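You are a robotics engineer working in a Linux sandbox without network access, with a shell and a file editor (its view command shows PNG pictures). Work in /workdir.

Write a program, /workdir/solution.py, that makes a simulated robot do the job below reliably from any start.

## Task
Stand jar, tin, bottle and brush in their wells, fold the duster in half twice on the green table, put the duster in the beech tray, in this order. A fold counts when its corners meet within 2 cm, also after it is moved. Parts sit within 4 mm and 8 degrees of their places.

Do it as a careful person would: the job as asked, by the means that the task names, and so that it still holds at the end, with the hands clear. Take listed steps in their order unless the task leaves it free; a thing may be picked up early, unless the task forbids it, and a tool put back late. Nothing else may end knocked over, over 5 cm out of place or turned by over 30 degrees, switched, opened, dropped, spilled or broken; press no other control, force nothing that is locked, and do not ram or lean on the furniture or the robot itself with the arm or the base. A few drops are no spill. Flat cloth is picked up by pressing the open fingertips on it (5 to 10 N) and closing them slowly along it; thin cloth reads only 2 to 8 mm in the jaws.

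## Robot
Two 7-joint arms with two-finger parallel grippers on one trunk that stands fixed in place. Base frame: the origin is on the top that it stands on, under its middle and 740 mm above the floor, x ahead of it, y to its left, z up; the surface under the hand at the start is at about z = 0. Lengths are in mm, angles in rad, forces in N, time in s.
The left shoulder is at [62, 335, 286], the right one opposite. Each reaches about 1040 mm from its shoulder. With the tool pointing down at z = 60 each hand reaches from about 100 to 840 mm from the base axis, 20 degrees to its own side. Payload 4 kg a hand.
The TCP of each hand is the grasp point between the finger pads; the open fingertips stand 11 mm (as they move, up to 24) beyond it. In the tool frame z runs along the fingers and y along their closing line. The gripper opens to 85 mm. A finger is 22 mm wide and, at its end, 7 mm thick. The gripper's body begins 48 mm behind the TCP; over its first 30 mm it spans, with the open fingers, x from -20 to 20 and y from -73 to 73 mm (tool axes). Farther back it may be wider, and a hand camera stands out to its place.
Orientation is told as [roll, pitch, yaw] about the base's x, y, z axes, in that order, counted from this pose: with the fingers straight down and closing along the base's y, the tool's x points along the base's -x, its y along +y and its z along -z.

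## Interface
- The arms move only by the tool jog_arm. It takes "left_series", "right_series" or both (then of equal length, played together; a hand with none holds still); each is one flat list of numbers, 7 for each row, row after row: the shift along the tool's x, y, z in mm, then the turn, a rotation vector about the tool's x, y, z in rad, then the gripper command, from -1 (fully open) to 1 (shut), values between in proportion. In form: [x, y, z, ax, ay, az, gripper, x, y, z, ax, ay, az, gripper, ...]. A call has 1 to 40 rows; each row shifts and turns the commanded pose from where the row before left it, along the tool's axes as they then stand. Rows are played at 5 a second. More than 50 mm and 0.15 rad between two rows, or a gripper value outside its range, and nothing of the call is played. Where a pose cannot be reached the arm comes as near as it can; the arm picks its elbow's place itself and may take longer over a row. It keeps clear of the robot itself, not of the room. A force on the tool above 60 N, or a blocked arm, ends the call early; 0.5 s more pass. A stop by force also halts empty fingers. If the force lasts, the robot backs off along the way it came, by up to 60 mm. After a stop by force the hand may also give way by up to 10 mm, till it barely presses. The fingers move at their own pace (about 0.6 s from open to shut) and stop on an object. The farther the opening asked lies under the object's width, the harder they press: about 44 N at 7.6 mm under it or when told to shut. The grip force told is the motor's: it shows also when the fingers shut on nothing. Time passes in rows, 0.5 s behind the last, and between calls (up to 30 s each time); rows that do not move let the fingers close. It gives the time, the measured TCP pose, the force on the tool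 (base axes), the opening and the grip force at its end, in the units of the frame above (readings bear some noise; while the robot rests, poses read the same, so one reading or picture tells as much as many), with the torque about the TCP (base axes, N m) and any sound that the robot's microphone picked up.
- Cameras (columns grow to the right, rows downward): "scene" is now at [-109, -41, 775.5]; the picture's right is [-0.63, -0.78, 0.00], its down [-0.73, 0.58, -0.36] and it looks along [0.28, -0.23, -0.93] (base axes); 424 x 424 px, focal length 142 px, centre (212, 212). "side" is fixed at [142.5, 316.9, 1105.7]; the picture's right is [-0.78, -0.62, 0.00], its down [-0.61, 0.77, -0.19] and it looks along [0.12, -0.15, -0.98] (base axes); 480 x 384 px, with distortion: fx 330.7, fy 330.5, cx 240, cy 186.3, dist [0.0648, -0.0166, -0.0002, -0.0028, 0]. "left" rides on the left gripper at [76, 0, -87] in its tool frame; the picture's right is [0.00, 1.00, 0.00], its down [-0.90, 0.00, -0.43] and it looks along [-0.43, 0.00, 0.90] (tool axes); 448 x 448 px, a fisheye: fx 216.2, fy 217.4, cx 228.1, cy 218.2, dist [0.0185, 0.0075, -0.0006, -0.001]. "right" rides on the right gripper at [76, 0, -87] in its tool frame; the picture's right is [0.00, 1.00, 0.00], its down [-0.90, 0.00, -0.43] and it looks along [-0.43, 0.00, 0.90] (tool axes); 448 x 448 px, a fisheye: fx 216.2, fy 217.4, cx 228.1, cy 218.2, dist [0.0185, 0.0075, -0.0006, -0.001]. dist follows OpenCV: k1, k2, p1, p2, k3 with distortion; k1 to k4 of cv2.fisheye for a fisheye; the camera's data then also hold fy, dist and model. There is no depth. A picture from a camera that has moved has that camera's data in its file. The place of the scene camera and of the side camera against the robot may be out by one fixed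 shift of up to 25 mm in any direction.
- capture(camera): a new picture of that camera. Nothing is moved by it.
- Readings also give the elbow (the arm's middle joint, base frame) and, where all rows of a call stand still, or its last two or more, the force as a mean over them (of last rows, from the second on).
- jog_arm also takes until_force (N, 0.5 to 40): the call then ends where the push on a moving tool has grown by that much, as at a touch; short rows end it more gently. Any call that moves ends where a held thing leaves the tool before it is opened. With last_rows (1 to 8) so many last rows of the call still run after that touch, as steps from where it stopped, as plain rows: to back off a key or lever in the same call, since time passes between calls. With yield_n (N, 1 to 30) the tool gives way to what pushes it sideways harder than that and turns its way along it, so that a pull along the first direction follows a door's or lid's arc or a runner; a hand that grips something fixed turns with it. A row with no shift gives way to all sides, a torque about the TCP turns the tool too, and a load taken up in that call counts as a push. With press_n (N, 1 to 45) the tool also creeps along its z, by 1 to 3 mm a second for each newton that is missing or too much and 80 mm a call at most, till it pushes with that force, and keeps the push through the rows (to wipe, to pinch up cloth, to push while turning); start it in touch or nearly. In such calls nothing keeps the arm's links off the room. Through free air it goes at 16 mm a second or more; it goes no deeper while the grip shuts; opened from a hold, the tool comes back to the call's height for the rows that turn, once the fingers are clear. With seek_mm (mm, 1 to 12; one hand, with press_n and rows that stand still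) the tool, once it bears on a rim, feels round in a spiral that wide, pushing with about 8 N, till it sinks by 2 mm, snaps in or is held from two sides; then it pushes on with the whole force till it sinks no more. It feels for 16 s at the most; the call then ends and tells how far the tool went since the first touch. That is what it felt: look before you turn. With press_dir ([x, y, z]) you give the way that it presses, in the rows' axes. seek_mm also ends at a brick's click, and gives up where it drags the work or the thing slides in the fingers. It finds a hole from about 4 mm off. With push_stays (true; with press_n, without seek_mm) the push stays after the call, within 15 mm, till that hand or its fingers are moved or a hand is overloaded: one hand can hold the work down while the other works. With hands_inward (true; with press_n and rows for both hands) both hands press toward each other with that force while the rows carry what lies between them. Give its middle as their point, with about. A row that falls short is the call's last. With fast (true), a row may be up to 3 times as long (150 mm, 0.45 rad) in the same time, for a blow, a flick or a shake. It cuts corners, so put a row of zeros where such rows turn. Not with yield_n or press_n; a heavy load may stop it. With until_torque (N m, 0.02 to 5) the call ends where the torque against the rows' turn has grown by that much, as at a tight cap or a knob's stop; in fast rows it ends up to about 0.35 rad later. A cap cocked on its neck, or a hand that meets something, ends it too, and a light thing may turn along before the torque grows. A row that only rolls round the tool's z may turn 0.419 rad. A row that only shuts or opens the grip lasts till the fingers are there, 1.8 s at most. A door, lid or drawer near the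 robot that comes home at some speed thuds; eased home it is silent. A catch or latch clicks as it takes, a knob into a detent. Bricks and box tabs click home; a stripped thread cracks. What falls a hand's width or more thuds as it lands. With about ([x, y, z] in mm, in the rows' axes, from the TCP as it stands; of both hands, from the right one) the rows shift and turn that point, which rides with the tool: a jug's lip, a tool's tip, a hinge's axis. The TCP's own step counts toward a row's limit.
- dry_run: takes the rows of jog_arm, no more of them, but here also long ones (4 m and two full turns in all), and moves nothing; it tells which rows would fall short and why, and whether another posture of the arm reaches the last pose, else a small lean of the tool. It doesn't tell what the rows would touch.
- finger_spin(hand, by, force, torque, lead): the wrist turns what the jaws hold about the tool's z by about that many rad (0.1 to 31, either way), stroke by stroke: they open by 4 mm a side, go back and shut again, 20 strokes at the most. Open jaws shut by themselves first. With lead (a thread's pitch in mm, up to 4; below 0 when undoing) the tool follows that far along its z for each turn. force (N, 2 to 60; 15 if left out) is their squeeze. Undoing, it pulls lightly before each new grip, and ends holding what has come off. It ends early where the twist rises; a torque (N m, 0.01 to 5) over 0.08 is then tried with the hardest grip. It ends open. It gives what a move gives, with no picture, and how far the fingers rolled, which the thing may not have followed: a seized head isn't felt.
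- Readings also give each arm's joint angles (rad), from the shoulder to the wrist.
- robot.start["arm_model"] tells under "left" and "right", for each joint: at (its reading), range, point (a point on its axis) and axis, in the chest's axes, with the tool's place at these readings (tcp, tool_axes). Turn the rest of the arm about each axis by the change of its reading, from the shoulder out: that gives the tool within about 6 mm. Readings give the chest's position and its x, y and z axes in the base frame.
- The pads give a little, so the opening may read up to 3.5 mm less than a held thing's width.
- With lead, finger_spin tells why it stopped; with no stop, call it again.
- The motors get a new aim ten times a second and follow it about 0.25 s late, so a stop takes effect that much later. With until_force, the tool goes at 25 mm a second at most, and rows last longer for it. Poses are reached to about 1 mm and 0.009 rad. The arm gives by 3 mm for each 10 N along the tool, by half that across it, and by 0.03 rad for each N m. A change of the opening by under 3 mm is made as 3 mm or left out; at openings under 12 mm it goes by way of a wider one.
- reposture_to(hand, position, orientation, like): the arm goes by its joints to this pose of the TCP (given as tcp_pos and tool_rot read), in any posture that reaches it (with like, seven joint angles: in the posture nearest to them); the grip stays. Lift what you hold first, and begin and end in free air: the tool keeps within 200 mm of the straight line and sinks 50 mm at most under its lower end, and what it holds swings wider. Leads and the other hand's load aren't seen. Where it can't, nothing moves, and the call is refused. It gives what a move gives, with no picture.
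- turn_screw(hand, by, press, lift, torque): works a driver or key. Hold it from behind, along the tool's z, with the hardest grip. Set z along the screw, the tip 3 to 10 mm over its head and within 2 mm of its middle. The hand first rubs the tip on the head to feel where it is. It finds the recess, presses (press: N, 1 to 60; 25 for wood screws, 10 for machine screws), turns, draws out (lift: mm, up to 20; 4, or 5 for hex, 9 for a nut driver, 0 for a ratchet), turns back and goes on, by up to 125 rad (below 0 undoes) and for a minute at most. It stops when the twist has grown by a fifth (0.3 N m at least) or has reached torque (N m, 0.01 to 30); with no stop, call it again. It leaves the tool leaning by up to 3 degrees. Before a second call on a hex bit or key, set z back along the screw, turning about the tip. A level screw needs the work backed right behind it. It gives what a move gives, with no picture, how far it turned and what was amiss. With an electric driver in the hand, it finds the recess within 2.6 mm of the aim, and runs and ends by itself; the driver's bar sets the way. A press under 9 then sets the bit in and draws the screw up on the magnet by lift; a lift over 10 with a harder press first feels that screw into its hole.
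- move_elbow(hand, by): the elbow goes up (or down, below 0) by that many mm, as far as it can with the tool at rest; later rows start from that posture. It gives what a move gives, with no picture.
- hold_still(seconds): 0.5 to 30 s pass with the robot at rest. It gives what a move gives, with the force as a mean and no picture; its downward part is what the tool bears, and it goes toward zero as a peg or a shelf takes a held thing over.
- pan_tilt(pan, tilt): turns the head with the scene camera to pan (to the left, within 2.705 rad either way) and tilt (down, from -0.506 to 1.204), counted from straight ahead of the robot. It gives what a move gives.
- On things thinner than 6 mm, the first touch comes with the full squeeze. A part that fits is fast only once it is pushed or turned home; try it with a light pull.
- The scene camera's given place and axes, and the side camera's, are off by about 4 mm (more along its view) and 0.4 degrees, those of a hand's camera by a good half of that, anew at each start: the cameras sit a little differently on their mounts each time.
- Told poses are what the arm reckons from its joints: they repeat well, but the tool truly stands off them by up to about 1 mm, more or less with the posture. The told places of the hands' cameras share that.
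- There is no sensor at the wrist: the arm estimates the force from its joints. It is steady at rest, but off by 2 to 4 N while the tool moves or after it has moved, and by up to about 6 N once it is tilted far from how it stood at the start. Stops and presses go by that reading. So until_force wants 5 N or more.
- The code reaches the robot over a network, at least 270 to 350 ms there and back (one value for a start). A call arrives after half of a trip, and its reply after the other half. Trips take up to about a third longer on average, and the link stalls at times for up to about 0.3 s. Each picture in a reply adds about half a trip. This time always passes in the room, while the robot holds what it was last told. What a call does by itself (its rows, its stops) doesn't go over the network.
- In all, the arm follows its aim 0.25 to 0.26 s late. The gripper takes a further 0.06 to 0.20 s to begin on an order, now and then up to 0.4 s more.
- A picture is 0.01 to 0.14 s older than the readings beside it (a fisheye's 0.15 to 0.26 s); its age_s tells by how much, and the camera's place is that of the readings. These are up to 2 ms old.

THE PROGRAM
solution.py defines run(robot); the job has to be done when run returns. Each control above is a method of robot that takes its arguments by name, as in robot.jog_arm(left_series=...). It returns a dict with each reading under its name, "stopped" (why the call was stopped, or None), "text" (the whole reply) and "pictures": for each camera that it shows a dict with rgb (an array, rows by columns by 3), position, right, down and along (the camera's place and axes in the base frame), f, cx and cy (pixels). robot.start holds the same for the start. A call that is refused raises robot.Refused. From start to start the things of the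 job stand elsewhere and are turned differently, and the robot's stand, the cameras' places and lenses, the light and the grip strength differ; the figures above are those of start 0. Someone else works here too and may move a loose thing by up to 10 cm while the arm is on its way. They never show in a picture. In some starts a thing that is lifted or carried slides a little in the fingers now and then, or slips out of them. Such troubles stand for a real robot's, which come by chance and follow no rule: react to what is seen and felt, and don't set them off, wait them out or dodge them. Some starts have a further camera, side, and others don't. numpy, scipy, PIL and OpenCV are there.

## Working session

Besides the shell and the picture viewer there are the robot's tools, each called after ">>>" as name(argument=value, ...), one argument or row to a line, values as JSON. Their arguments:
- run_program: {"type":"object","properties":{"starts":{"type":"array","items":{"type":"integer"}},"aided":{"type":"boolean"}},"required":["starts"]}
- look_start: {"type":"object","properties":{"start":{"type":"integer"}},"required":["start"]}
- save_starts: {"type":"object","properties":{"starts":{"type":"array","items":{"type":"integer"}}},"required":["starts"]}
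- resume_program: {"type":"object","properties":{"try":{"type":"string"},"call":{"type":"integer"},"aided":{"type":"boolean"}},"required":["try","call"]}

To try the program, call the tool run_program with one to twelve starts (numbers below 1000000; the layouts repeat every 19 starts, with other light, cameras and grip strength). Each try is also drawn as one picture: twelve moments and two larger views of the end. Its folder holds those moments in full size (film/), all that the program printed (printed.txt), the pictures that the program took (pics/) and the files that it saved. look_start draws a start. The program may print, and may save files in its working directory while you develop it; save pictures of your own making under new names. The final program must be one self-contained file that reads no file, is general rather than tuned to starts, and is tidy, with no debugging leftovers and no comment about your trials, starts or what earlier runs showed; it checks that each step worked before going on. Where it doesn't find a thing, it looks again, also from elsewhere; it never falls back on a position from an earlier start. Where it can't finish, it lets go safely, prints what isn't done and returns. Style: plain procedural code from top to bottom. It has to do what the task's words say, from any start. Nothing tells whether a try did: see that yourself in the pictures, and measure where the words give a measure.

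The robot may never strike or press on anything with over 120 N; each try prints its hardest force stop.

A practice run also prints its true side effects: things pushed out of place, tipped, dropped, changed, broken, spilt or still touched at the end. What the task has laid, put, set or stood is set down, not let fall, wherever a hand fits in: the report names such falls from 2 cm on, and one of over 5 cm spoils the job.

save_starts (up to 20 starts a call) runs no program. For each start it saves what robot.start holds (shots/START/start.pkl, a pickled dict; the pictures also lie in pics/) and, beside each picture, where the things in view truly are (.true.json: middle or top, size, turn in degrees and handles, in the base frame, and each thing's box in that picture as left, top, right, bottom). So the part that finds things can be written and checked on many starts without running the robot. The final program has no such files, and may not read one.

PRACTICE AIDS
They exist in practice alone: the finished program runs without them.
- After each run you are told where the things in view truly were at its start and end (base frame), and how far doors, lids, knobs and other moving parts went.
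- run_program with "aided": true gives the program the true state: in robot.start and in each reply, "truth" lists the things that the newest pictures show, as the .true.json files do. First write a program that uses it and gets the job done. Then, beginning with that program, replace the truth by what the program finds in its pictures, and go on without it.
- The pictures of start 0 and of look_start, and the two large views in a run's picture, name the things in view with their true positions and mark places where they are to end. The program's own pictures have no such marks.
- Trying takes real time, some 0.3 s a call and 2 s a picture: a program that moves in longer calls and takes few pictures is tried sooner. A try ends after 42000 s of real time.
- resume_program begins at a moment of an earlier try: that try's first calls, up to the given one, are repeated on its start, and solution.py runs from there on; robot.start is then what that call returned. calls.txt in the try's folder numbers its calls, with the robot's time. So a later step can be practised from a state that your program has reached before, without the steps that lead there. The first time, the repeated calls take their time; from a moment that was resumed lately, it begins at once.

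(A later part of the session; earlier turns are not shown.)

View /workdir/runs/123_start11/film.png

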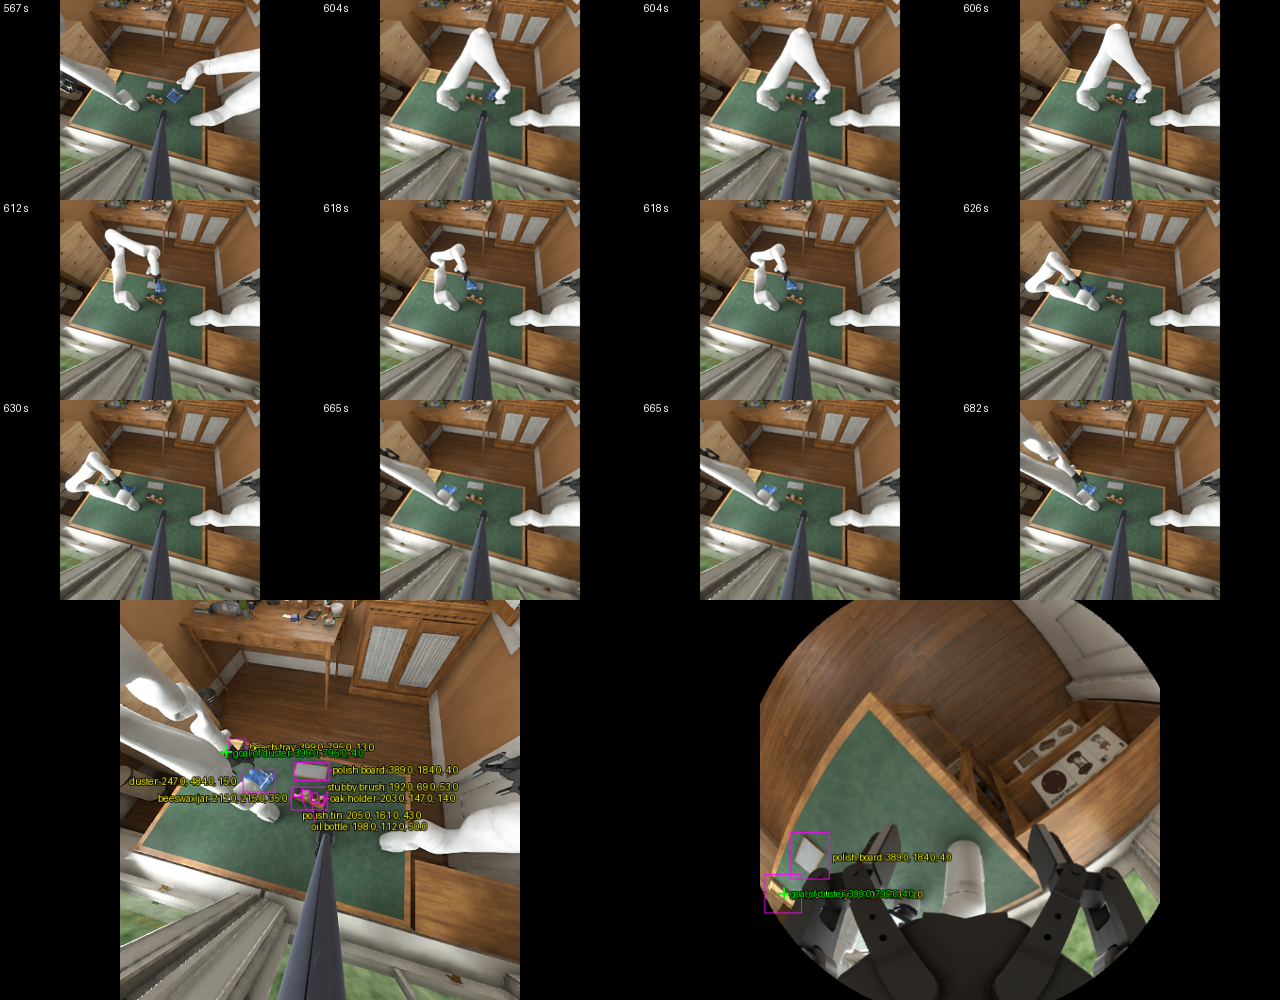

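```bash
cd /workdir; cat src/a_geometry.py src/b_model.py; cat dev/t21.py
```

```text
"""Stand four things in their wells, fold the duster twice and lay it in the tray.

Lengths are in mm, angles in rad, places in the robot's base frame.
A pose is a pair: the TCP and the matrix of the tool's axes.
"""
import itertools
import math

import cv2
import numpy as np
from scipy import ndimage
from scipy.optimize import least_squares, minimize
from scipy.spatial.transform import Rotation

HANDS = ("left", "right")
OTHER = {"left": "right", "right": "left"}
SIDE = {"left": 1, "right": -1}
UP = np.array([0.0, 0.0, 1.0])
TOOL_DOWN = np.diag([-1.0, 1.0, -1.0])

# The robot: shoulders, the lengths of upper arm, forearm and hand, and balls (x, y, z, radius) that cover the head's mast.
SHOULDER = {"left": np.array([60.0, 330.0, 286.0]), "right": np.array([60.0, -330.0, 286.0])}
UPPER_ARM, FOREARM, HAND = 420.8, 314.3, 309.5
MAST = np.array([[0, 0, 20, 54], [45, 0, 90, 42], [0, 0, 80, 48], [-55, 0, 90, 42], [-110, 0, 100, 48], [-100, 0, 750, 80]]
                + [[8 - 0.19 * z, 0, z, 32] for z in range(140, 700, 40)])
CAMERA_AT = np.array([76.0, 0.0, -87.0])
NO_LOAD = np.zeros((0, 3))

# What the program knows while it runs: the robot's state and the things that it has found.
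arm = {}
scene = {}


class Trouble(Exception):
    """A step did not work."""


# ---------------------------------------------------------------- geometry

def norm(v):
    return np.linalg.norm(v, axis=-1)


def unit(v):
    v = np.asarray(v, float)
    return v / (norm(v)[..., None] + 1e-12)


def at_height(p, z=0.0):
    """The points p, set to the height z."""
    p = np.asarray(p, float)
    return np.concatenate([p[..., :2], np.zeros_like(p[..., :1]) + np.asarray(z)[..., None]], -1)


def heading(angle):
    """The level unit vector at this angle from the base's x."""
    return np.stack([np.cos(angle), np.sin(angle), np.zeros_like(angle, float)], -1)


def angle_of(v):
    return np.arctan2(v[..., 1], v[..., 0])


def across(v):
    """v turned a quarter turn to the left."""
    return np.cross(UP, v)


def wrap(angle):
    return (angle + np.pi) % (2 * np.pi) - np.pi


def turn(vector):
    """The matrices of these rotation vectors."""
    vector = np.asarray(vector, float)
    return Rotation.from_rotvec(vector.reshape(-1, 3)).as_matrix().reshape(vector.shape + (3,))


def turn_between(a, b):
    """The rotation vector, in a's axes, that takes the axes a to the axes b."""
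    return Rotation.from_matrix(a.T @ b).as_rotvec()


def tool_axes(facing, lean=(0.0, 0.0, 0.0)):
    """Tool axes with the camera toward the angle `facing` and the wrist leaning along the level vector `lean`."""
    x = heading(np.asarray(facing, float))
    upright = np.stack([x, -across(x), np.zeros_like(x) - UP], -1)
    return turn(across(np.asarray(lean, float))) @ upright


def tip_length(opening):
    """How far the fingertips stand beyond the TCP."""
    return 24.0 - 13.0 * (opening / 85.0) ** 2.3


def tip_pose(tips, axes, opening=0.0):
    """The pose that brings the point between the fingertips to `tips`."""
    return tips - axes[..., 2] * tip_length(opening), axes


def box_distance(points, box):
    """The level distance of points from a box (middle, angle, length, width); below 0 inside."""
    middle, angle, length, width = box
    offset = np.asarray(points)[..., :2] - middle[:2]
    along = np.abs(offset @ heading(angle)[:2]) - length / 2
    beside = np.abs(offset @ across(heading(angle))[:2]) - width / 2
    return np.hypot(np.maximum(along, 0), np.maximum(beside, 0)) + np.minimum(np.maximum(along, beside), 0)


# ---------------------------------------------------------------- the arms' shape and reach

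def elbow_and_wrist(hand, pose):
    """Where elbow and wrist stand at this pose when the elbow is up."""
    position, axes = pose
    wrist = position - HAND * axes[..., 2]
    span = np.clip(norm(wrist - SHOULDER[hand]), 150.0, UPPER_ARM + FOREARM - 0.1)[..., None]
    toward = unit(wrist - SHOULDER[hand])
    along = (UPPER_ARM ** 2 - FOREARM ** 2 + span ** 2) / (2 * span)
    upward = unit(UP - toward * toward[..., 2:])
    return SHOULDER[hand] + toward * along + upward * np.sqrt(np.maximum(UPPER_ARM ** 2 - along ** 2, 0)), wrist


def joint_angles(hand, pose):
    """The seven joint angles at this pose when the elbow is up."""
    elbow, wrist = elbow_and_wrist(hand, pose)
    bearing = angle_of(wrist - SHOULDER[hand])
    outward = heading(bearing)
    upper, fore = elbow - SHOULDER[hand], unit(wrist - elbow)
    lift = np.arctan2(np.sum(upper * outward, -1), upper[..., 2])
    slope = np.arctan2(np.sum(fore * outward, -1), fore[..., 2]) % (2 * np.pi)
    frame = np.stack([np.cross(across(outward), fore), across(outward), fore], -2)
    local = frame @ (pose[1] * [-1, -1, 1])
    bend = np.arccos(np.clip(local[..., 2, 2], -1, 1))
    twist = np.arctan2(local[..., 1, 2], local[..., 0, 2])
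    roll = np.arctan2(local[..., 2, 1], -local[..., 2, 0])
    back = np.abs(twist) > np.pi / 2
    twist, bend, roll = wrap(twist + np.pi * back), np.where(back, -bend, bend), wrap(roll + np.pi * back)
    side = SIDE[hand]
    return np.stack([-side * bearing, lift, 0 * lift, slope - lift, side * twist, bend, side * roll], -1)


def strain(hand, pose):
    """0 for a pose that the arm holds with ease, 1 and more for one that it should not try."""
    position, axes = pose
    elbow, wrist = elbow_and_wrist(hand, pose)
    span = norm(wrist - SHOULDER[hand])
    bearing = angle_of(wrist - SHOULDER[hand])
    bend = np.arccos(np.clip(np.sum(unit(wrist - elbow) * axes[..., 2], -1), -1, 1))
    spin = np.abs(wrap(facing_of(axes) - bearing))
    limits = [(span - 670) / 52, (310 - span) / 52, (bend - 1.65) / 0.3, (spin - 2.2) / 0.55,
              (np.abs(bearing) - 2.0) / 0.5, (200 - norm((wrist - SHOULDER[hand])[..., :2])) / 70,
              (160 - norm((position - SHOULDER[hand])[..., :2])) / 45]
    return np.maximum(np.max(limits, axis=0), 0) ** 2


def lean_of(axes):
    """The level vector along which the wrist leans, as long as the lean's angle."""
    back = -axes[..., 2]
    return unit(at_height(back)) * np.arccos(np.clip(back[..., 2:], -1, 1))


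def facing_of(axes):
    """The angle toward which the camera would stand if the tool did not lean."""
    back, x = -axes[..., 2], axes[..., 0]
    return angle_of(x - back * x[..., 2:] / (1 + back[..., 2:]))


def arm_balls(hand, pose):
    """Balls that cover the arm at this pose: their middles and radii."""
    position, axes = pose
    elbow, wrist = elbow_and_wrist(hand, pose)
    shoulder = SHOULDER[hand] + 0 * wrist
    links = [shoulder - UP * z for z in (240, 160, 80)]
    links += [shoulder + (elbow - shoulder) * s for s in np.linspace(0, 1, 6)]
    links += [elbow + (wrist - elbow) * s for s in (0.25, 0.5, 0.75, 1)]
    parts = np.array([[0, 0, -245, 46], [0, 0, -180, 42], [0, 0, -120, 40], [80, 0, -101, 22], [62, 25, -155, 26],
                      [62, -25, -155, 26], [-40, 0, -101, 24], [0, 44, -62, 28], [0, -44, -62, 28], [0, 0, 0, 24]], float)
    middles = np.concatenate([np.stack(links, -2), in_base(pose, parts[:, :3])], -2)
    return middles, np.concatenate([np.full(len(links), 50.0), parts[:, 3]])


def in_base(pose, points):
    """Points of the tool's frame in the base frame."""
    return pose[0][..., None, :] + points @ np.swapaxes(pose[1], -1, -2)


def distances(these, those):
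    """The distance of each of these points from each of those."""
    squares = np.sum(these ** 2, -1)[..., :, None] + np.sum(those ** 2, -1)[..., None, :]
    return np.sqrt(np.maximum(squares - 2 * these @ np.swapaxes(those, -1, -2), 0))


def ball_gaps(hand, pose, other_pose):
    """The gap between each ball of this arm and each ball of the other one."""
    mine, my_radii = arm_balls(hand, pose)
    theirs, their_radii = arm_balls(OTHER[hand], other_pose)
    return distances(mine, theirs) - my_radii[:, None] - their_radii


def arm_gap(hand, pose, other_pose):
    """The least gap between this arm and the other one."""
    return ball_gaps(hand, pose, other_pose).min((-1, -2))


def room_gap(hand, pose):
    """The least gap between the arm and the mast, its own foot, or the room beyond the table's back and ends."""
    middles, radii = arm_balls(hand, pose)
    middle, angle, length, width = scene["table"]
    front = -across(heading(angle))
    gaps = [np.min(distances(middles, MAST[:, :3]) - MAST[:, 3], -1) - radii,
            (middles - middle) @ front + width / 2 + 30 - radii,
            length / 2 + 280 - np.abs((middles - middle) @ heading(angle)) - radii]
    own = norm((middles[..., 13:, :] - SHOULDER[hand])[..., :2]) - 50 - radii[13:]
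    return np.minimum(np.min(gaps, axis=(0, -1)), np.min(own, -1))


def feet_gap(points):
    """The level distance of points from the feet of the arms and of the mast."""
    return np.min([norm((points - foot)[..., :2]) - 55 for foot in (*SHOULDER.values(), MAST[0, :3], MAST[3, :3])], 0)


def hand_hull(opening):
    """Points all over the outside of the hand, in the tool's frame; the fingertips come first."""
    half, tip = opening / 2, tip_length(opening)
    outline = [(half, tip, 11), (half + 7, tip, 11), (half + 8, tip - 18, 11), (half + 13, tip - 35, 14),
               (half + 30, tip - 45, 17), (half / 2 + 52, -52, 17), (72, -78, 17), (half, tip - 35, 17),
               (20, -48, 20), (0, -48, 20), (38, -105, 20)]
    points = [(x * a, y * b, z) for y, z, x in outline for a in (-1, 1) for b in (-1, 1)]
    parts = [(65, 12, -84), (98, 12, -96), (88, 12, -120), (55, 16, -82), (-56, 18, -82), (-56, 18, -121),
             (82, 46, -138), (82, 46, -172), (40, 46, -138)]
    points += [(x, y * b, z) for x, y, z in parts for b in (-1, 0, 1)]
    points += [(46 * math.cos(a), 46 * math.sin(a), z) for a in np.arange(8) * np.pi / 4 for z in (-150, -200, -250)]
    return np.array(points, float)


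def things_gap(points, leave_out=()):
    """The least gap between these points and the things on the table."""
    gap = np.full(points.shape[:-1], 300.0)
    for name, (box, height) in scene["solids"].items():
        if name not in leave_out:
            level, above = box_distance(points, box), points[..., 2] - height
            if name == "tray":
                level = np.maximum(level, -5 - level)
            outside = np.hypot(np.maximum(level, 0), np.maximum(above, 0))
            gap = np.minimum(gap, outside + np.minimum(np.maximum(level, above), 0))
    return gap.min(-1)


def tight(gap, least, ample):
    """0 for an ample gap, 1 and more for one that is too small."""
    return np.maximum((ample - gap) / (ample - least), 0) ** 2


def missed_cost(hand, pose):
    """A cost for poses like those that the arm has failed to reach."""
    return sum(3 * np.exp(-(norm(pose[0] - position) / 70) ** 2 - 2 * np.sum((pose[1] - axes) ** 2, (-1, -2)))
               for position, axes in arm.get((hand, "missed"), []))


def pose_cost(hand, pose):
    """How hard a pose is for one arm while the other is parked; from 1 on it should not be tried."""
    return (strain(hand, pose) + tight(room_gap(hand, pose), 15, 60) + missed_cost(hand, pose)
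            + tight(arm_gap(hand, pose, scene["park"][OTHER[hand]]), 25, 80))
exec(open('/workdir/dev/lay.py').read())
import builtins
ims=[]
for h in HANDS: arm[h,'missed']=[]
for i in ([int(a) for a in sys.argv[1:]] or range(19)):
    t0=time.time(); T=true_scene(i); im,P,box=plot(.2); expect_duster(np.array([350.,0,0]))
    e,w,c=pair_lanes(SPREAD); mm=e-w*132; L=e,w,c+np.minimum(line_cost(mm,across(w),FIRST_FOLD),.5+line_cost(mm,w,FIRST_FOLD)); best={'cost':np.inf}
    for k in np.argsort(L[2])[:3]:
        e,w=L[0][k],L[1][k]; m=e-w*130; a=across(w)
        p=plan_pair((m+a*100,m-a*100),(-a,a),-w,SPREAD,*L); best=min(best,p,key=lambda o:o['cost'])
    out=f'{i}: spread {L[2].min():.1f}/{best["cost"]:.1f}'
    if best['cost']<np.inf:
        w=best['way']; m=at_height(best['middle'])+w*5; a=across(w); box((m,angle_of(w),312,312),(255,80,0)); cv2.arrowedLine(im,P(m),P(m+w*150),(255,80,0)); expect_duster(m)
        p=plan_first_fold([(0,np.array([m-a*132,m+a*132]),w),(6,np.array([m-w*132,m+w*132]),a)]); out+=f" first {p.get('floor',0):.1f}/{p['cost']:.1f} d{p.get('drag')}"
        if p['cost']<np.inf:
            w=p['way']; m=at_height(p['middle'])+w*8; box((m,angle_of(w),156,312),(255,255,0)); expect_duster(m); cv2.arrowedLine(im,P(m),P(m+w*80),(255,255,0))
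            p=plan_second_fold(dict(inward=w,hem=m-w*78,fold=m+w*78)); out+=f" second {p['cost']:.1f} d{p.get('drag')}"
            if p['cost']<np.inf:
                w2=p['way']; m=at_height(p['middle'])+w2*10; box((m,angle_of(w2),156,156),(255,0,255)); expect_duster(m); cv2.arrowedLine(im,P(m),P(m+w2*80),(255,0,255))
                out+=f' sw {wrap(angle_of(p["lines"][-1])-angle_of(p["lines"][0])):.1f} lean {[lean_of(p["take"][h][1])[:2].round(1).tolist() for h in HANDS]}'
                line=p['lines'][-1]*np.sign(p['lines'][0]@w); d=unit(w2+line)
                p=plan_stowing(m-d*90,-d); out+=f' stow {p["hand"]} {p["cost"]:.1f} {lean_of(p["take"][1])[:2].round(1)} {lean_of(p["path"][1][-1])[:2].round(1)}'
                cv2.arrowedLine(im,P(tips_of(p['path'])[0]),P(tips_of(p['path'])[-1]),(255,0,255))
    print(out,f'{time.time()-t0:.0f}s',flush=True)
    cv2.putText(im,str(i),(3,14),0,.5,(255,255,255)); ims.append(im[:240])
sheet(ims,5,scale=.85)
```

```bash
cd /workdir; cat src/d_vision.py src/e_survey.py
```

```text
# ---------------------------------------------------------------- cameras

# The felt's red, green and blue against its green, as logarithms.
FELT_COLOUR = np.array([-0.245, 0.0, -0.175])


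def project(view, points):
    """The pixels (column, row) of points of the base frame."""
    x, y, z = np.moveaxis((np.asarray(points, float) - view["position"]) @ view["axes"], -1, 0)
    if view.get("model") == "fisheye":
        radius = np.hypot(x, y) + 1e-9
        angle = np.arctan2(radius, z)
        scale = angle * np.polyval([*view["dist"][::-1], 1], np.minimum(angle, 1.5) ** 2) / radius
    else:
        scale = 1 / np.maximum(z, 1e-3)
    return np.stack([view["f"] * x * scale + view["cx"], view.get("fy", view["f"]) * y * scale + view["cy"]], -1)


def sample(image, pixels):
    """The image's values at these pixels; 0 outside it."""
    flat = np.clip(pixels, -9, 9999).reshape(-1, 2).astype(np.float32)
    padded = np.zeros(((len(flat) // 1024 + 1) * 1024, 2), np.float32)
    padded[:len(flat)] = flat
    values = cv2.remap(image, padded.reshape(-1, 1024, 2), None, cv2.INTER_LINEAR)
    return values.reshape(len(padded), *image.shape[2:])[:len(flat)].reshape(pixels.shape[:-1] + image.shape[2:])


def make_view(picture, camera):
    """A picture with its camera's data, and a mask of the part that the robot does not hide."""
    view = dict(picture, camera=camera, position=np.array(picture["position"], float),
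                axes=Rotation.from_matrix(np.stack([picture[k] for k in ("right", "down", "along")], 1)).as_matrix(),
                rgb=np.asarray(picture["rgb"])[..., :3].astype(np.float32))
    rows, columns = view["rgb"].shape[:2]
    free = np.zeros((rows, columns), np.uint8)
    free[2:-2, 2:-2] = 1
    if camera in HANDS:
        row, column = np.mgrid[:rows, :columns]
        free[np.hypot(row - view["cy"], column - view["cx"]) > 1.1 * view["f"]] = 0
        low, aside = (row - view["cy"]) / view["f"], np.abs(column - view["cx"]) / view["f"]
        between_fingers = (aside < opening_of(camera) / 270 - 0.02) & (low < 0.5)
        free[(low > 0.07 + 0.6 * np.maximum(aside - 0.55, 0)) & ~between_fingers] = 0
        view["tool"] = pose_of(camera)[1]
        view["position"] += view["tool"] @ scene.get((camera, "mount"), np.zeros(3))
    balls = [(ball[:3], ball[3]) for ball in MAST if camera in HANDS]
    for hand in HANDS:
        balls += list(zip(*arm_balls(hand, pose_of(hand))))[:9 if hand == camera else None]
    for middle, radius in balls:
        way = middle - view["position"]
        if way @ view["axes"][:, 2] > 1.5 * radius:
            rim = circle_edges(middle, unit(way), 1.15 * radius)[:, 0]
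            cv2.fillConvexPoly(free, np.clip(project(view, rim), -3000, 3000).astype(np.int32), 0)
    view["free"] = free.astype(np.float32)
    if "table" in scene:
        balance_colours(view)
    view.update(colours_of(view["rgb"]))
    return view


def balance_colours(view):
    """Take the camera's colour cast out of a view, going by the felt."""
    points = grid(scene["table"][0], 750, 10).reshape(-1, 3)
    points = points[(box_distance(points, scene["table"]) < -50) & (unit(points - view["position"])[:, 2] < -0.6)]
    pixels = project(view, points)
    logs = np.log(sample(view["rgb"], pixels[sample(view["free"], pixels) > 0.9]) + 6)
    casts = logs - logs[:, 1:2] - FELT_COLOUR
    casts = casts[norm(casts) < 0.25]
    if len(casts) > 400:
        scene[view["camera"], "cast"] = np.median(casts, 0)
    view["rgb"] = np.maximum((view["rgb"] + 6) * np.exp(-scene.get((view["camera"], "cast"), 0.0)) - 6, 0).astype(np.float32)


def capture(camera):
    return make_view(arm["robot"].capture(camera=camera)["pictures"][camera], camera)


def above(value, limit, softness):
    """A soft step from 0 to 1 where the value passes the limit."""
    return 0.5 + 0.5 * np.tanh((value - limit) / softness)


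def colours_of(rgb):
    """For each colour that matters here, how surely (0 to 1) each pixel shows it."""
    red, light, blue = np.moveaxis(np.log(rgb + 6), -1, 0)
    red, blue = red - light, blue - light
    plain = above(red, -0.09, 0.04) * above(-red, -0.2, 0.06) * above(blue, -0.33, 0.08) * above(-blue, -0.1, 0.05)
    return {"felt": above(-red, 0.14, 0.07) * above(-blue, -0.05, 0.06) * above(blue - red, -0.1, 0.1),
            "wood": above(red, 0.04, 0.07) * above(red - blue, 0.25, 0.1),
            "blue": above(blue, 0.1, 0.06) * above(blue - red, 0.25, 0.1),
            "red": above(red, 0.5, 0.15) * above(red + blue, 0.4, 0.15),
            "yellow": above(-blue - 1.6 * red, 0.22, 0.1) * above(red, -0.06, 0.04) * above(light, 4.3, 0.2),
            "amber": above(red, 0.3, 0.1) * above(-red - blue, -0.45, 0.15) * above(-light, -4.9, 0.2),
            "pale": plain * above(light, 4.65, 0.15),
            "black": plain * above(-light, -4.7, 0.15),
            "dark": above(-light, -4.45, 0.2)}


def look_at(target, distance, hands=HANDS, slant=0.0, side=None, spin=None):
    """Take a picture with a hand's camera this far from the target.

    As nearly as the arm can, it looks down at this slant, from this side, with the hand spun this far.
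    """
    facings, leans, sides = (a.ravel() for a in np.meshgrid(np.arange(20) * np.pi / 10, [0.0, 0.1, 0.2, 0.35, 0.55, 0.75],
                                                            np.arange(12) * np.pi / 6))
    best = None
    for hand in hands:
        bearing = angle_of(target - SHOULDER[hand])
        axes = tool_axes(bearing + facings, leans[:, None] * heading(bearing + sides))
        poses = target - axes[..., 2] * distance - axes @ CAMERA_AT, axes
        points, spins = in_base(poses, np.concatenate([hand_hull(85), arm[hand, "load"]])), wrap(facings)
        costs = (3 * pose_cost(hand, poses) + np.abs(leans - slant)
                 + tight(np.minimum(things_gap(points), points[..., 2].min(-1)), 15, 30)
                 + 0.03 * np.abs(spins - to_polar(hand, pose_of(hand))[5]) + norm(poses[0] - pose_of(hand)[0]) / 5000
                 + (0.1 * spins ** 2 if spin is None else 0.5 * np.abs(spins - spin))
                 + (0 if side is None else 0.2 * np.abs(wrap(bearing + sides - side))))
        index = np.argmin(costs)
        if best is None or costs[index] < best[0]:
            best = costs[index], hand, (poses[0][index], axes[index])
    cost, hand, pose = best
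    if cost > 4:
        raise Trouble("no camera can be brought there")
    go(hand, pose, opening=None if len(arm[hand, "load"]) else 85.0)
    return capture(hand)


def grid(middle, half, step, z=0.0):
    """Points of a level square; the first index runs along x, the second along y."""
    steps = np.arange(-half, half + step / 2, step)
    return at_height(np.stack(np.meshgrid(middle[0] + steps, middle[1] + steps, indexing="ij"), -1), z)


def seen_from_above(views, points, *colours, spread=0):
    """How surely these points show each colour, as a mean over the views that see them; 0 where none does."""
    total, weights = 0.0, 0.0
    for view in views:
        pixels, way = project(view, points), points - view["position"]
        weight = sample(view["free"], pixels) * (view["f"] * unit(way)[..., 2] / norm(way)) ** 4
        images = [ndimage.maximum_filter(view[colour], 1 + 2 * spread) for colour in colours]
        total, weights = total + np.array([sample(image, pixels) for image in images]) * weight, weights + weight
    return total / (weights + 1e-6)


def inside(along, beside, length, width, step=4.0):
    """1 inside a rectangle and 0 outside it, with a soft edge."""
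    return (np.clip((length / 2 - np.abs(along)) / step + 0.5, 0, 1)
            * np.clip((width / 2 - np.abs(beside)) / step + 0.5, 0, 1))


def best_match(maps, points, areas, reach, angles, allowed=True):
    """Slide and turn a pattern, one area for each map, to where the maps' means over the areas are greatest."""
    step = points[1, 0, 0] - points[0, 0, 0]
    offsets = grid((0, 0), step * math.ceil(reach / step), step)
    best = (-np.inf, None, None)
    for angle in angles:
        kernels = areas(offsets @ heading(angle), offsets @ across(heading(angle)))
        score = sum(cv2.filter2D(values.astype(np.float32), -1, (kernel / kernel.sum()).astype(np.float32),
                                 borderType=cv2.BORDER_CONSTANT) for values, kernel in zip(maps, kernels)) / len(maps)
        score = np.where(allowed, score, -1)
        index = np.unravel_index(np.argmax(score), score.shape)
        if score[index] > best[0]:
            best = float(score[index]), points[index], float(angle)
    return best


def circle_edges(middle, axis, radius):
    """Points round a circle, and its direction at each."""
    first = unit(np.cross(axis, [0.3, 0.5, 0.8]))
    angles = np.linspace(0, 2 * np.pi, int(1.5 * radius) + 8, endpoint=False)[:, None]
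    spokes = np.cos(angles) * first + np.sin(angles) * np.cross(axis, first)
    return np.stack([middle + radius * spokes, np.cross(axis, spokes)], 1)


def box_edges(box, z):
    """Points round a level rectangle, and its direction at each."""
    middle, angle, length, width = box
    edges = []
    for quarter, (long, wide) in enumerate([(length, width), (width, length)] * 2):
        way = heading(angle + quarter * np.pi / 2)
        edges += [(at_height(middle, z) + way * s + across(way) * wide / 2, way) for s in np.arange(2 - long / 2, long / 2, 4)]
    return np.array(edges)


def snap(view, edges, pivot, reach, swing=0.0, rise=False):
    """Shift a thing's edges, and turn them about the pivot, until they lie on steps of colour.

    Gives the mean contrast across the edges, the shift and the turn.
    """
    edges = edges[sample(view["free"], project(view, edges[:, 0])) > 0.9]
    if len(edges) < 12:
        return 0.0, np.zeros(3), 0.0
    rays = edges[:, 0] - view["position"]
    sideways = unit(np.cross(edges[:, 1], rays)) * norm(rays)[:, None] / view["f"]
    sides = edges[:, 0] - pivot + np.array([sideways, -sideways])
    image = cv2.GaussianBlur(np.sqrt(view["rgb"]), (0, 0), 0.6)

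    def contrast(shifts, angle):
        values = sample(image, project(view, sides @ turn(UP * angle).T + pivot + shifts[:, None, None]))
        return np.log1p(norm(values[:, 0] - values[:, 1])).mean(-1)

    shifts = grid((0, 0), reach, 1.0).reshape(-1, 3)
    angles = np.linspace(-swing, swing, 1 + 2 * math.ceil(swing * norm(sides).max() / 2))
    table = np.array([contrast(shifts, angle) for angle in angles])
    row, column = np.unravel_index(np.argmax(table), table.shape)
    start, scale = np.r_[shifts[column], angles[row]], np.array([1, 1, 2.0 * rise, 0.01 * (swing > 0)])
    fit = minimize(lambda p: -contrast((start + p * scale)[None, :3], start[3] + p[3] * scale[3])[0], np.zeros(4),
                   method="Nelder-Mead", options=dict(initial_simplex=np.eye(5, 4), xatol=0.03, fatol=1e-4))
    found = start + fit.x * scale
    return -fit.fun, found[:3], found[3]


# ---------------------------------------------------------------- the table and what stands on it

TABLE_SIZE, TABLE_BORDER = (1400.0, 800.0), 25.0
HOLDER_SIZE, HOLDER_TOP, WELL_FLOOR = (205.0, 68.0), 28.0, 8.0
BOARD_SIZE, BOARD_TOP = (210.0, 100.0), 8.0
TRAY_SIZE, TRAY_TOP, TRAY_FLOOR = (205.0, 205.0), 26.0, 4.0

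# The four things from foot to top, as bands: (height at its start, at its end, radius at its start, at its end, colour).
BANDS = {"jar": [(0, 41, 23, 23, "pale"), (41, 54, 22, 22, "black")],
         "tin": [(0, 19, 19, 19, "yellow"), (19, 43, 19, 19, "pale"), (43, 60, 19, 19, "yellow"), (60, 69, 18, 18, "pale")],
         "bottle": [(0, 18, 15, 15, "amber"), (18, 46, 15, 15, "pale"), (46, 56, 15, 15, "amber"),
                    (56, 68, 15, 8, "amber"), (68, 84, 9, 9, "black")],
         "brush": [(0, 52, 11, 11, "red"), (52, 63, 9, 9, None), (63, 84, 9, 12, "pale"), (84, 90, 12, 10, "pale")]}
RADIUS = {name: bands[0][2] for name, bands in BANDS.items()}
HEIGHT = {name: bands[-1][1] for name, bands in BANDS.items()}
WELL_AT = {"jar": -69.9, "tin": -14.7, "bottle": 33.8, "brush": 77.2}


def find_table(views, angles):
    """Fit the table's felt into the views."""
    length, width = np.array(TABLE_SIZE) - 2 * TABLE_BORDER
    points = grid((0, 0), 1300, 10)
    felt, wood = seen_from_above(views, points, "felt", "wood")
    score, middle, angle = best_match([felt - wood], points, lambda a, b: [inside(a, b, length, width, 10)], 790, angles)
    if score < 0.3:
        raise Trouble("the green table is not in view")
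    scene["table"] = middle, angle, *TABLE_SIZE


def keep_box(name, match, size, height, least):
    score, middle, angle = match
    if score < least:
        raise Trouble(f"the {name} is not in view")
    scene["solids"][name] = (at_height(middle), angle, *size), height


def move_holder(middle, angle):
    """Note the holder's place, and that of the things in it."""
    filled = [name for name in BANDS if in_well(name)]
    scene["solids"]["holder"] = (at_height(middle), angle, *HOLDER_SIZE), HOLDER_TOP
    for name in filled:
        keep_item(name, well_of(name), UP)


def find_holder(views, middle, half):
    """Find the holder: a wooden bar with four dark wells, with felt round it."""
    def areas(along, beside):
        wells = sum(np.clip((RADIUS[name] - np.hypot(along - at, beside)) / 3 + 0.5, 0, 1) for name, at in WELL_AT.items())
        top = inside(along, beside, *HOLDER_SIZE)
        return top - wells, wells, inside(along, beside, *np.add(HOLDER_SIZE, 30)) - top

    points = grid(middle, half, 3, HOLDER_TOP)
    felt, wood, dark = seen_from_above(views, points, "felt", "wood", "dark")
    filled = any(in_well(name) for name in BANDS)
    angles = scene["solids"]["holder"][0][1] + np.radians(np.arange(-40, 41, 4)) if filled else np.radians(np.arange(0, 360, 4))
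    score, middle, angle = best_match([wood * (1 - dark), dark * (1 - felt), felt], points, areas, 130, angles)
    if score < (0.4 if filled else 0.5):
        raise Trouble("the holder is not in view")
    move_holder(middle, angle)


def find_board(views, middle, half):
    """Find the board: a pale top with a narrow wooden rim."""
    def areas(along, beside):
        top, whole = inside(along, beside, *np.subtract(BOARD_SIZE, 10)), inside(along, beside, *BOARD_SIZE)
        return top, whole - top, inside(along, beside, *np.add(BOARD_SIZE, 24)) - whole

    points = grid(middle, half, 3, BOARD_TOP)
    felt, wood, pale = seen_from_above(views, points, "felt", "wood", "pale")
    match = best_match([pale - felt, wood, felt], points, areas, 135, np.radians(np.arange(0, 180, 3)))
    keep_box("board", match, BOARD_SIZE, BOARD_TOP, 0.4)


def find_tray(views, middle, half):
    """Find the tray: a square of light wood with felt, the duster or the table's border round it."""
    def areas(along, beside):
        whole = inside(along, beside, *TRAY_SIZE)
        return whole, inside(along, beside, *np.add(TRAY_SIZE, 24)) - whole

    points = grid(middle, half, 3, TRAY_TOP - 6)
    felt, wood, pale, dark, blue = seen_from_above(views, points, "felt", "wood", "pale", "dark", "blue")
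    depth = -box_distance(points, scene["table"])
    maps = np.minimum(wood + pale, 1) * (1 - dark) - felt, np.where(depth < TABLE_BORDER + 10, 0.7, np.minimum(felt + blue, 1))
    match = best_match(maps, points, areas, 165, np.radians(np.arange(0, 90, 2)), depth > 70)
    keep_box("tray", match, TRAY_SIZE, TRAY_TOP, 0.55)


def largest_part(mask):
    labels, count = ndimage.label(mask)
    return labels == 1 + np.argmax(np.bincount(labels.ravel(), minlength=count + 2)[1:])


def find_duster(views, middle, half):
    """Find the box that holds the duster: the largest blue patch on the table."""
    points = grid(middle, half, 5, 15)
    blue = (seen_from_above(views, points, "blue")[0] > 0.5) & (box_distance(points, scene["table"]) < 0)
    blue = largest_part(ndimage.binary_closing(blue & (feet_gap(points) > 5), iterations=3))
    if blue.sum() < 200:
        raise Trouble("the duster is not in view")
    centre, size, degrees = cv2.minAreaRect(points[blue][:, :2].astype(np.float32))
    scene["solids"]["duster"] = (at_height(centre), math.radians(degrees), *size), 80.0


def well_of(name):
    middle, angle = scene["solids"]["holder"][0][:2]
    return at_height(middle + heading(angle) * WELL_AT[name], WELL_FLOOR)


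def fit_holder(view, reach=8.0, rise=False):
    """Fit the holder's rim and its empty wells to a close view. Gives the contrast, the middle of its top and its angle."""
    box = scene["solids"]["holder"][0]
    edges = [circle_edges(at_height(well_of(name), HOLDER_TOP), UP, RADIUS[name] + 1) for name in BANDS if not in_well(name)]
    middle = at_height(box[0], HOLDER_TOP)
    contrast, shift, angle = snap(view, np.concatenate(edges + [box_edges(box, HOLDER_TOP)]), middle, reach, reach / 130, rise)
    return contrast, middle + shift, box[1] + angle


def ground(points, margin=0.0):
    """The height of what a thing would rest on at these points, leaving the wells aside."""
    under = [box_distance(points, scene["solids"][name][0]) < margin for name in ("holder", "board", "tray")]
    return np.select(under, [HOLDER_TOP, BOARD_TOP, TRAY_FLOOR], 0.0)


def lying_foot(name, middles, axis):
    """The middle of the thing's foot when it lies along the axis with its middle over these points."""
    under = [ground(middles + axis * s * HEIGHT[name]) for s in (-0.35, 0, 0.35)]
    return at_height(middles, np.maximum(under[1], (under[0] + under[2]) / 2) + RADIUS[name]) - axis * HEIGHT[name] / 2


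def in_well(name):
    return name in scene and scene[name][1][2] > 0.9 and norm((scene[name][0] - well_of(name))[:2]) < 7


def keep_item(name, foot, axis):
    """Note where a thing stands or lies: the middle of its foot, and the way to its top."""
    scene[name] = foot, axis
    width, lying = 2 * RADIUS[name], axis[2] < 0.5
    box = foot + axis * HEIGHT[name] / 2, angle_of(axis), HEIGHT[name] if lying else width, width
    scene["solids"][name] = box, foot[2] + (RADIUS[name] if lying else HEIGHT[name])


def item_scores(name, views, feet, axis):
    """How well (0 to 1) the views show the thing's colours on it and not beside it, were its foot at these places."""
    bands = [band for band in BANDS[name] if band[4]]
    totals, weights = ({band[4]: 0.0 for band in bands} for _ in range(2))
    top, top_radius = feet + axis * HEIGHT[name], bands[-1][3]
    for view in views:
        way = view["position"] - (feet + top) / 2
        along = unit(way) @ axis
        toward = unit(unit(way) - axis * along[:, None])
        side = np.cross(axis, toward)
        spokes = np.array([toward + side, toward * 1.4, toward - side]) / 1.4
        beyond = top + 7 * axis - toward * (top_radius + 5) * along[:, None]
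        patches = [([top + spokes * top_radius * s for s in (-0.7, 0.7)],
                    [beyond, top + side * (top_radius + 6), top - side * (top_radius + 6)],
                    bands[-1][4], np.maximum(along, 0) ** 2)]
        for low, high, wide, narrow, colour in bands:
            on = [feet + axis * (low + (high - low) * s) + spokes * (wide + (narrow - wide) * s) for s in (0.25, 0.75)]
            off = [feet + axis * (low + high) / 2 + side * (wide + 6) * s for s in (-1, 1)] + [beyond] * (high == HEIGHT[name])
            patches.append((on, off, colour, (1 - along ** 2) * (high - low) / 20))
        for on, off, colour, size in patches:
            on = np.concatenate(on)
            pixels = project(view, on)
            weight = sample(view["free"], pixels) * size * (400 / norm(way)) ** 4
            weight *= (on[..., 2] > HOLDER_TOP) | (box_distance(on, scene["solids"]["holder"][0]) > 0)
            spill = sample(view[colour], project(view, off)).mean(0)
            totals[colour] += np.sum(sample(view[colour], pixels) * weight, 0) * (1 - 0.6 * spill)
            weights[colour] += np.sum(weight, 0)
    return np.prod([totals[colour] / (weights[colour] + 0.2) + 0.01 for colour in totals], 0) ** (1 / len(totals))


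def find_item(name, views, middle, half):
    """Find one of the four things, standing or lying."""
    points = grid(middle, half, 4).reshape(-1, 3)
    points = points[(box_distance(points, scene["table"]) < 10) & (feet_gap(points) > 15)]
    for other in BANDS:
        if other != name and other in scene:
            points = points[box_distance(points, scene["solids"][other][0]) > 0]
    feet = at_height(points, np.where(norm((points - well_of(name))[:, :2]) < 12, WELL_FLOOR, ground(points, 6.0)))
    scores = item_scores(name, views, feet, UP)
    best = scores.max(), feet[np.argmax(scores)], UP
    middles = feet + UP * RADIUS[name]
    likely = np.prod(seen_from_above(views, middles, *{band[4] for band in BANDS[name] if band[4]}, spread=7), 0)
    middles = middles[np.argsort(-likely)[:600]]
    for axis in heading(np.radians(np.arange(0, 360, 10))):
        feet = lying_foot(name, middles, axis)
        scores = item_scores(name, views, feet, axis)
        if scores.max() > best[0]:
            best = scores.max(), feet[np.argmax(scores)], axis
    if best[0] < 0.3:
        raise Trouble(f"the {name} is not in view")
    keep_item(name, *best[1:])
    return best[0]


def fit_item(name, view, reach=8.0):
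    """Fit the thing's outline and bands to a close view. Gives the contrast, its foot and its axis."""
    foot, axis = scene[name]
    heights, radii = np.array([[band[:2], band[2:4]] for band in BANDS[name]], float).transpose(1, 0, 2).reshape(2, -1)
    middle = foot + axis * HEIGHT[name] / 2
    edges = [circle_edges(foot + axis * z, axis, r) for z, r in sorted(set(zip(heights, radii)))]
    side = np.cross(axis, unit(middle - view["position"]))
    if norm(side) > 0.35:
        edges += [[(foot + axis * z + sign * unit(side) * np.interp(z, heights, radii), axis)
                   for z in np.arange(2, HEIGHT[name], 3)] for sign in (-1, 1)]
    edges = np.concatenate(edges)
    sight = edges[:, :1] + unit(view["position"] - edges[:, :1]) * np.arange(2, 100, 2)[:, None] - foot
    hidden = norm(np.cross(sight, axis)) < np.interp(sight @ axis, heights, radii, left=0, right=0) - 0.3
    sunk = (edges[:, 0, 2] < HOLDER_TOP) & (box_distance(edges[:, 0], scene["solids"]["holder"][0]) < 0)
    contrast, shift, angle = snap(view, edges[~hidden.any(1) & ~sunk], middle, reach, 0.25 * (axis[2] < 0.5))
    axis = turn(UP * angle) @ axis
    return contrast, middle + shift - axis * HEIGHT[name] / 2, axis


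def sweep_table():
    """Pictures of all of the table that the hands can reach."""
    views = []
    for hand in HANDS:
        outermost = to_polar(hand, scene["park"][hand])[0]
        for bearing in np.linspace(-SIDE[hand] * 0.9, min(1.3, abs(outermost)) * SIDE[hand], 3):
            pose = from_polar(hand, [bearing, 370, 400, -0.15, 0, 0])
            if box_distance(pose[0], scene["table"]) < 60:
                go(hand, pose, opening=85.0)
                views.append(capture(hand))
    return views


def survey():
    """Find everything on the table."""
    views = sweep_table()
    find_table(views, scene["table"][1] + np.radians(np.arange(-3, 3.1, 0.75)))
    middle = scene["table"][0]
    for find in (find_holder, find_board, find_tray, find_duster):
        find(views, middle, 750)
    board = scene["solids"]["board"][0][0]
    for hand in HANDS[::-1]:
        views.append(look_at(board + UP * 30, 320, slant=0.55, side=angle_of(SHOULDER[hand] - board)))
    loose = [name for name in ("tin", "brush", "jar", "bottle") if not in_well(name)]
    for name in loose:
        scene.pop(name, None)
    for name in loose:
        find_item(name, views, middle, 750)
        scene[name, "views"] = views


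def begin(robot):
    """Take in the state at the start and bring both arms to their parks."""
    arm.clear()
    scene.clear()
    arm["robot"], scene["solids"] = robot, {}
    note(robot.start)
    for hand in HANDS:
        arm[hand, "opening"], arm[hand, "load"], arm[hand, "missed"] = 85.0, NO_LOAD, []
    views = [make_view(picture, camera) for camera, picture in robot.start["pictures"].items() if camera != "side"]
    find_table(views, np.radians(np.arange(0, 180, 1.5)))
    choose_parks()
    for hand in sorted(HANDS, key=lambda h: -SIDE[h] * pose_of(h)[0][1]):
        reposture(hand, scene["park"][hand])
```

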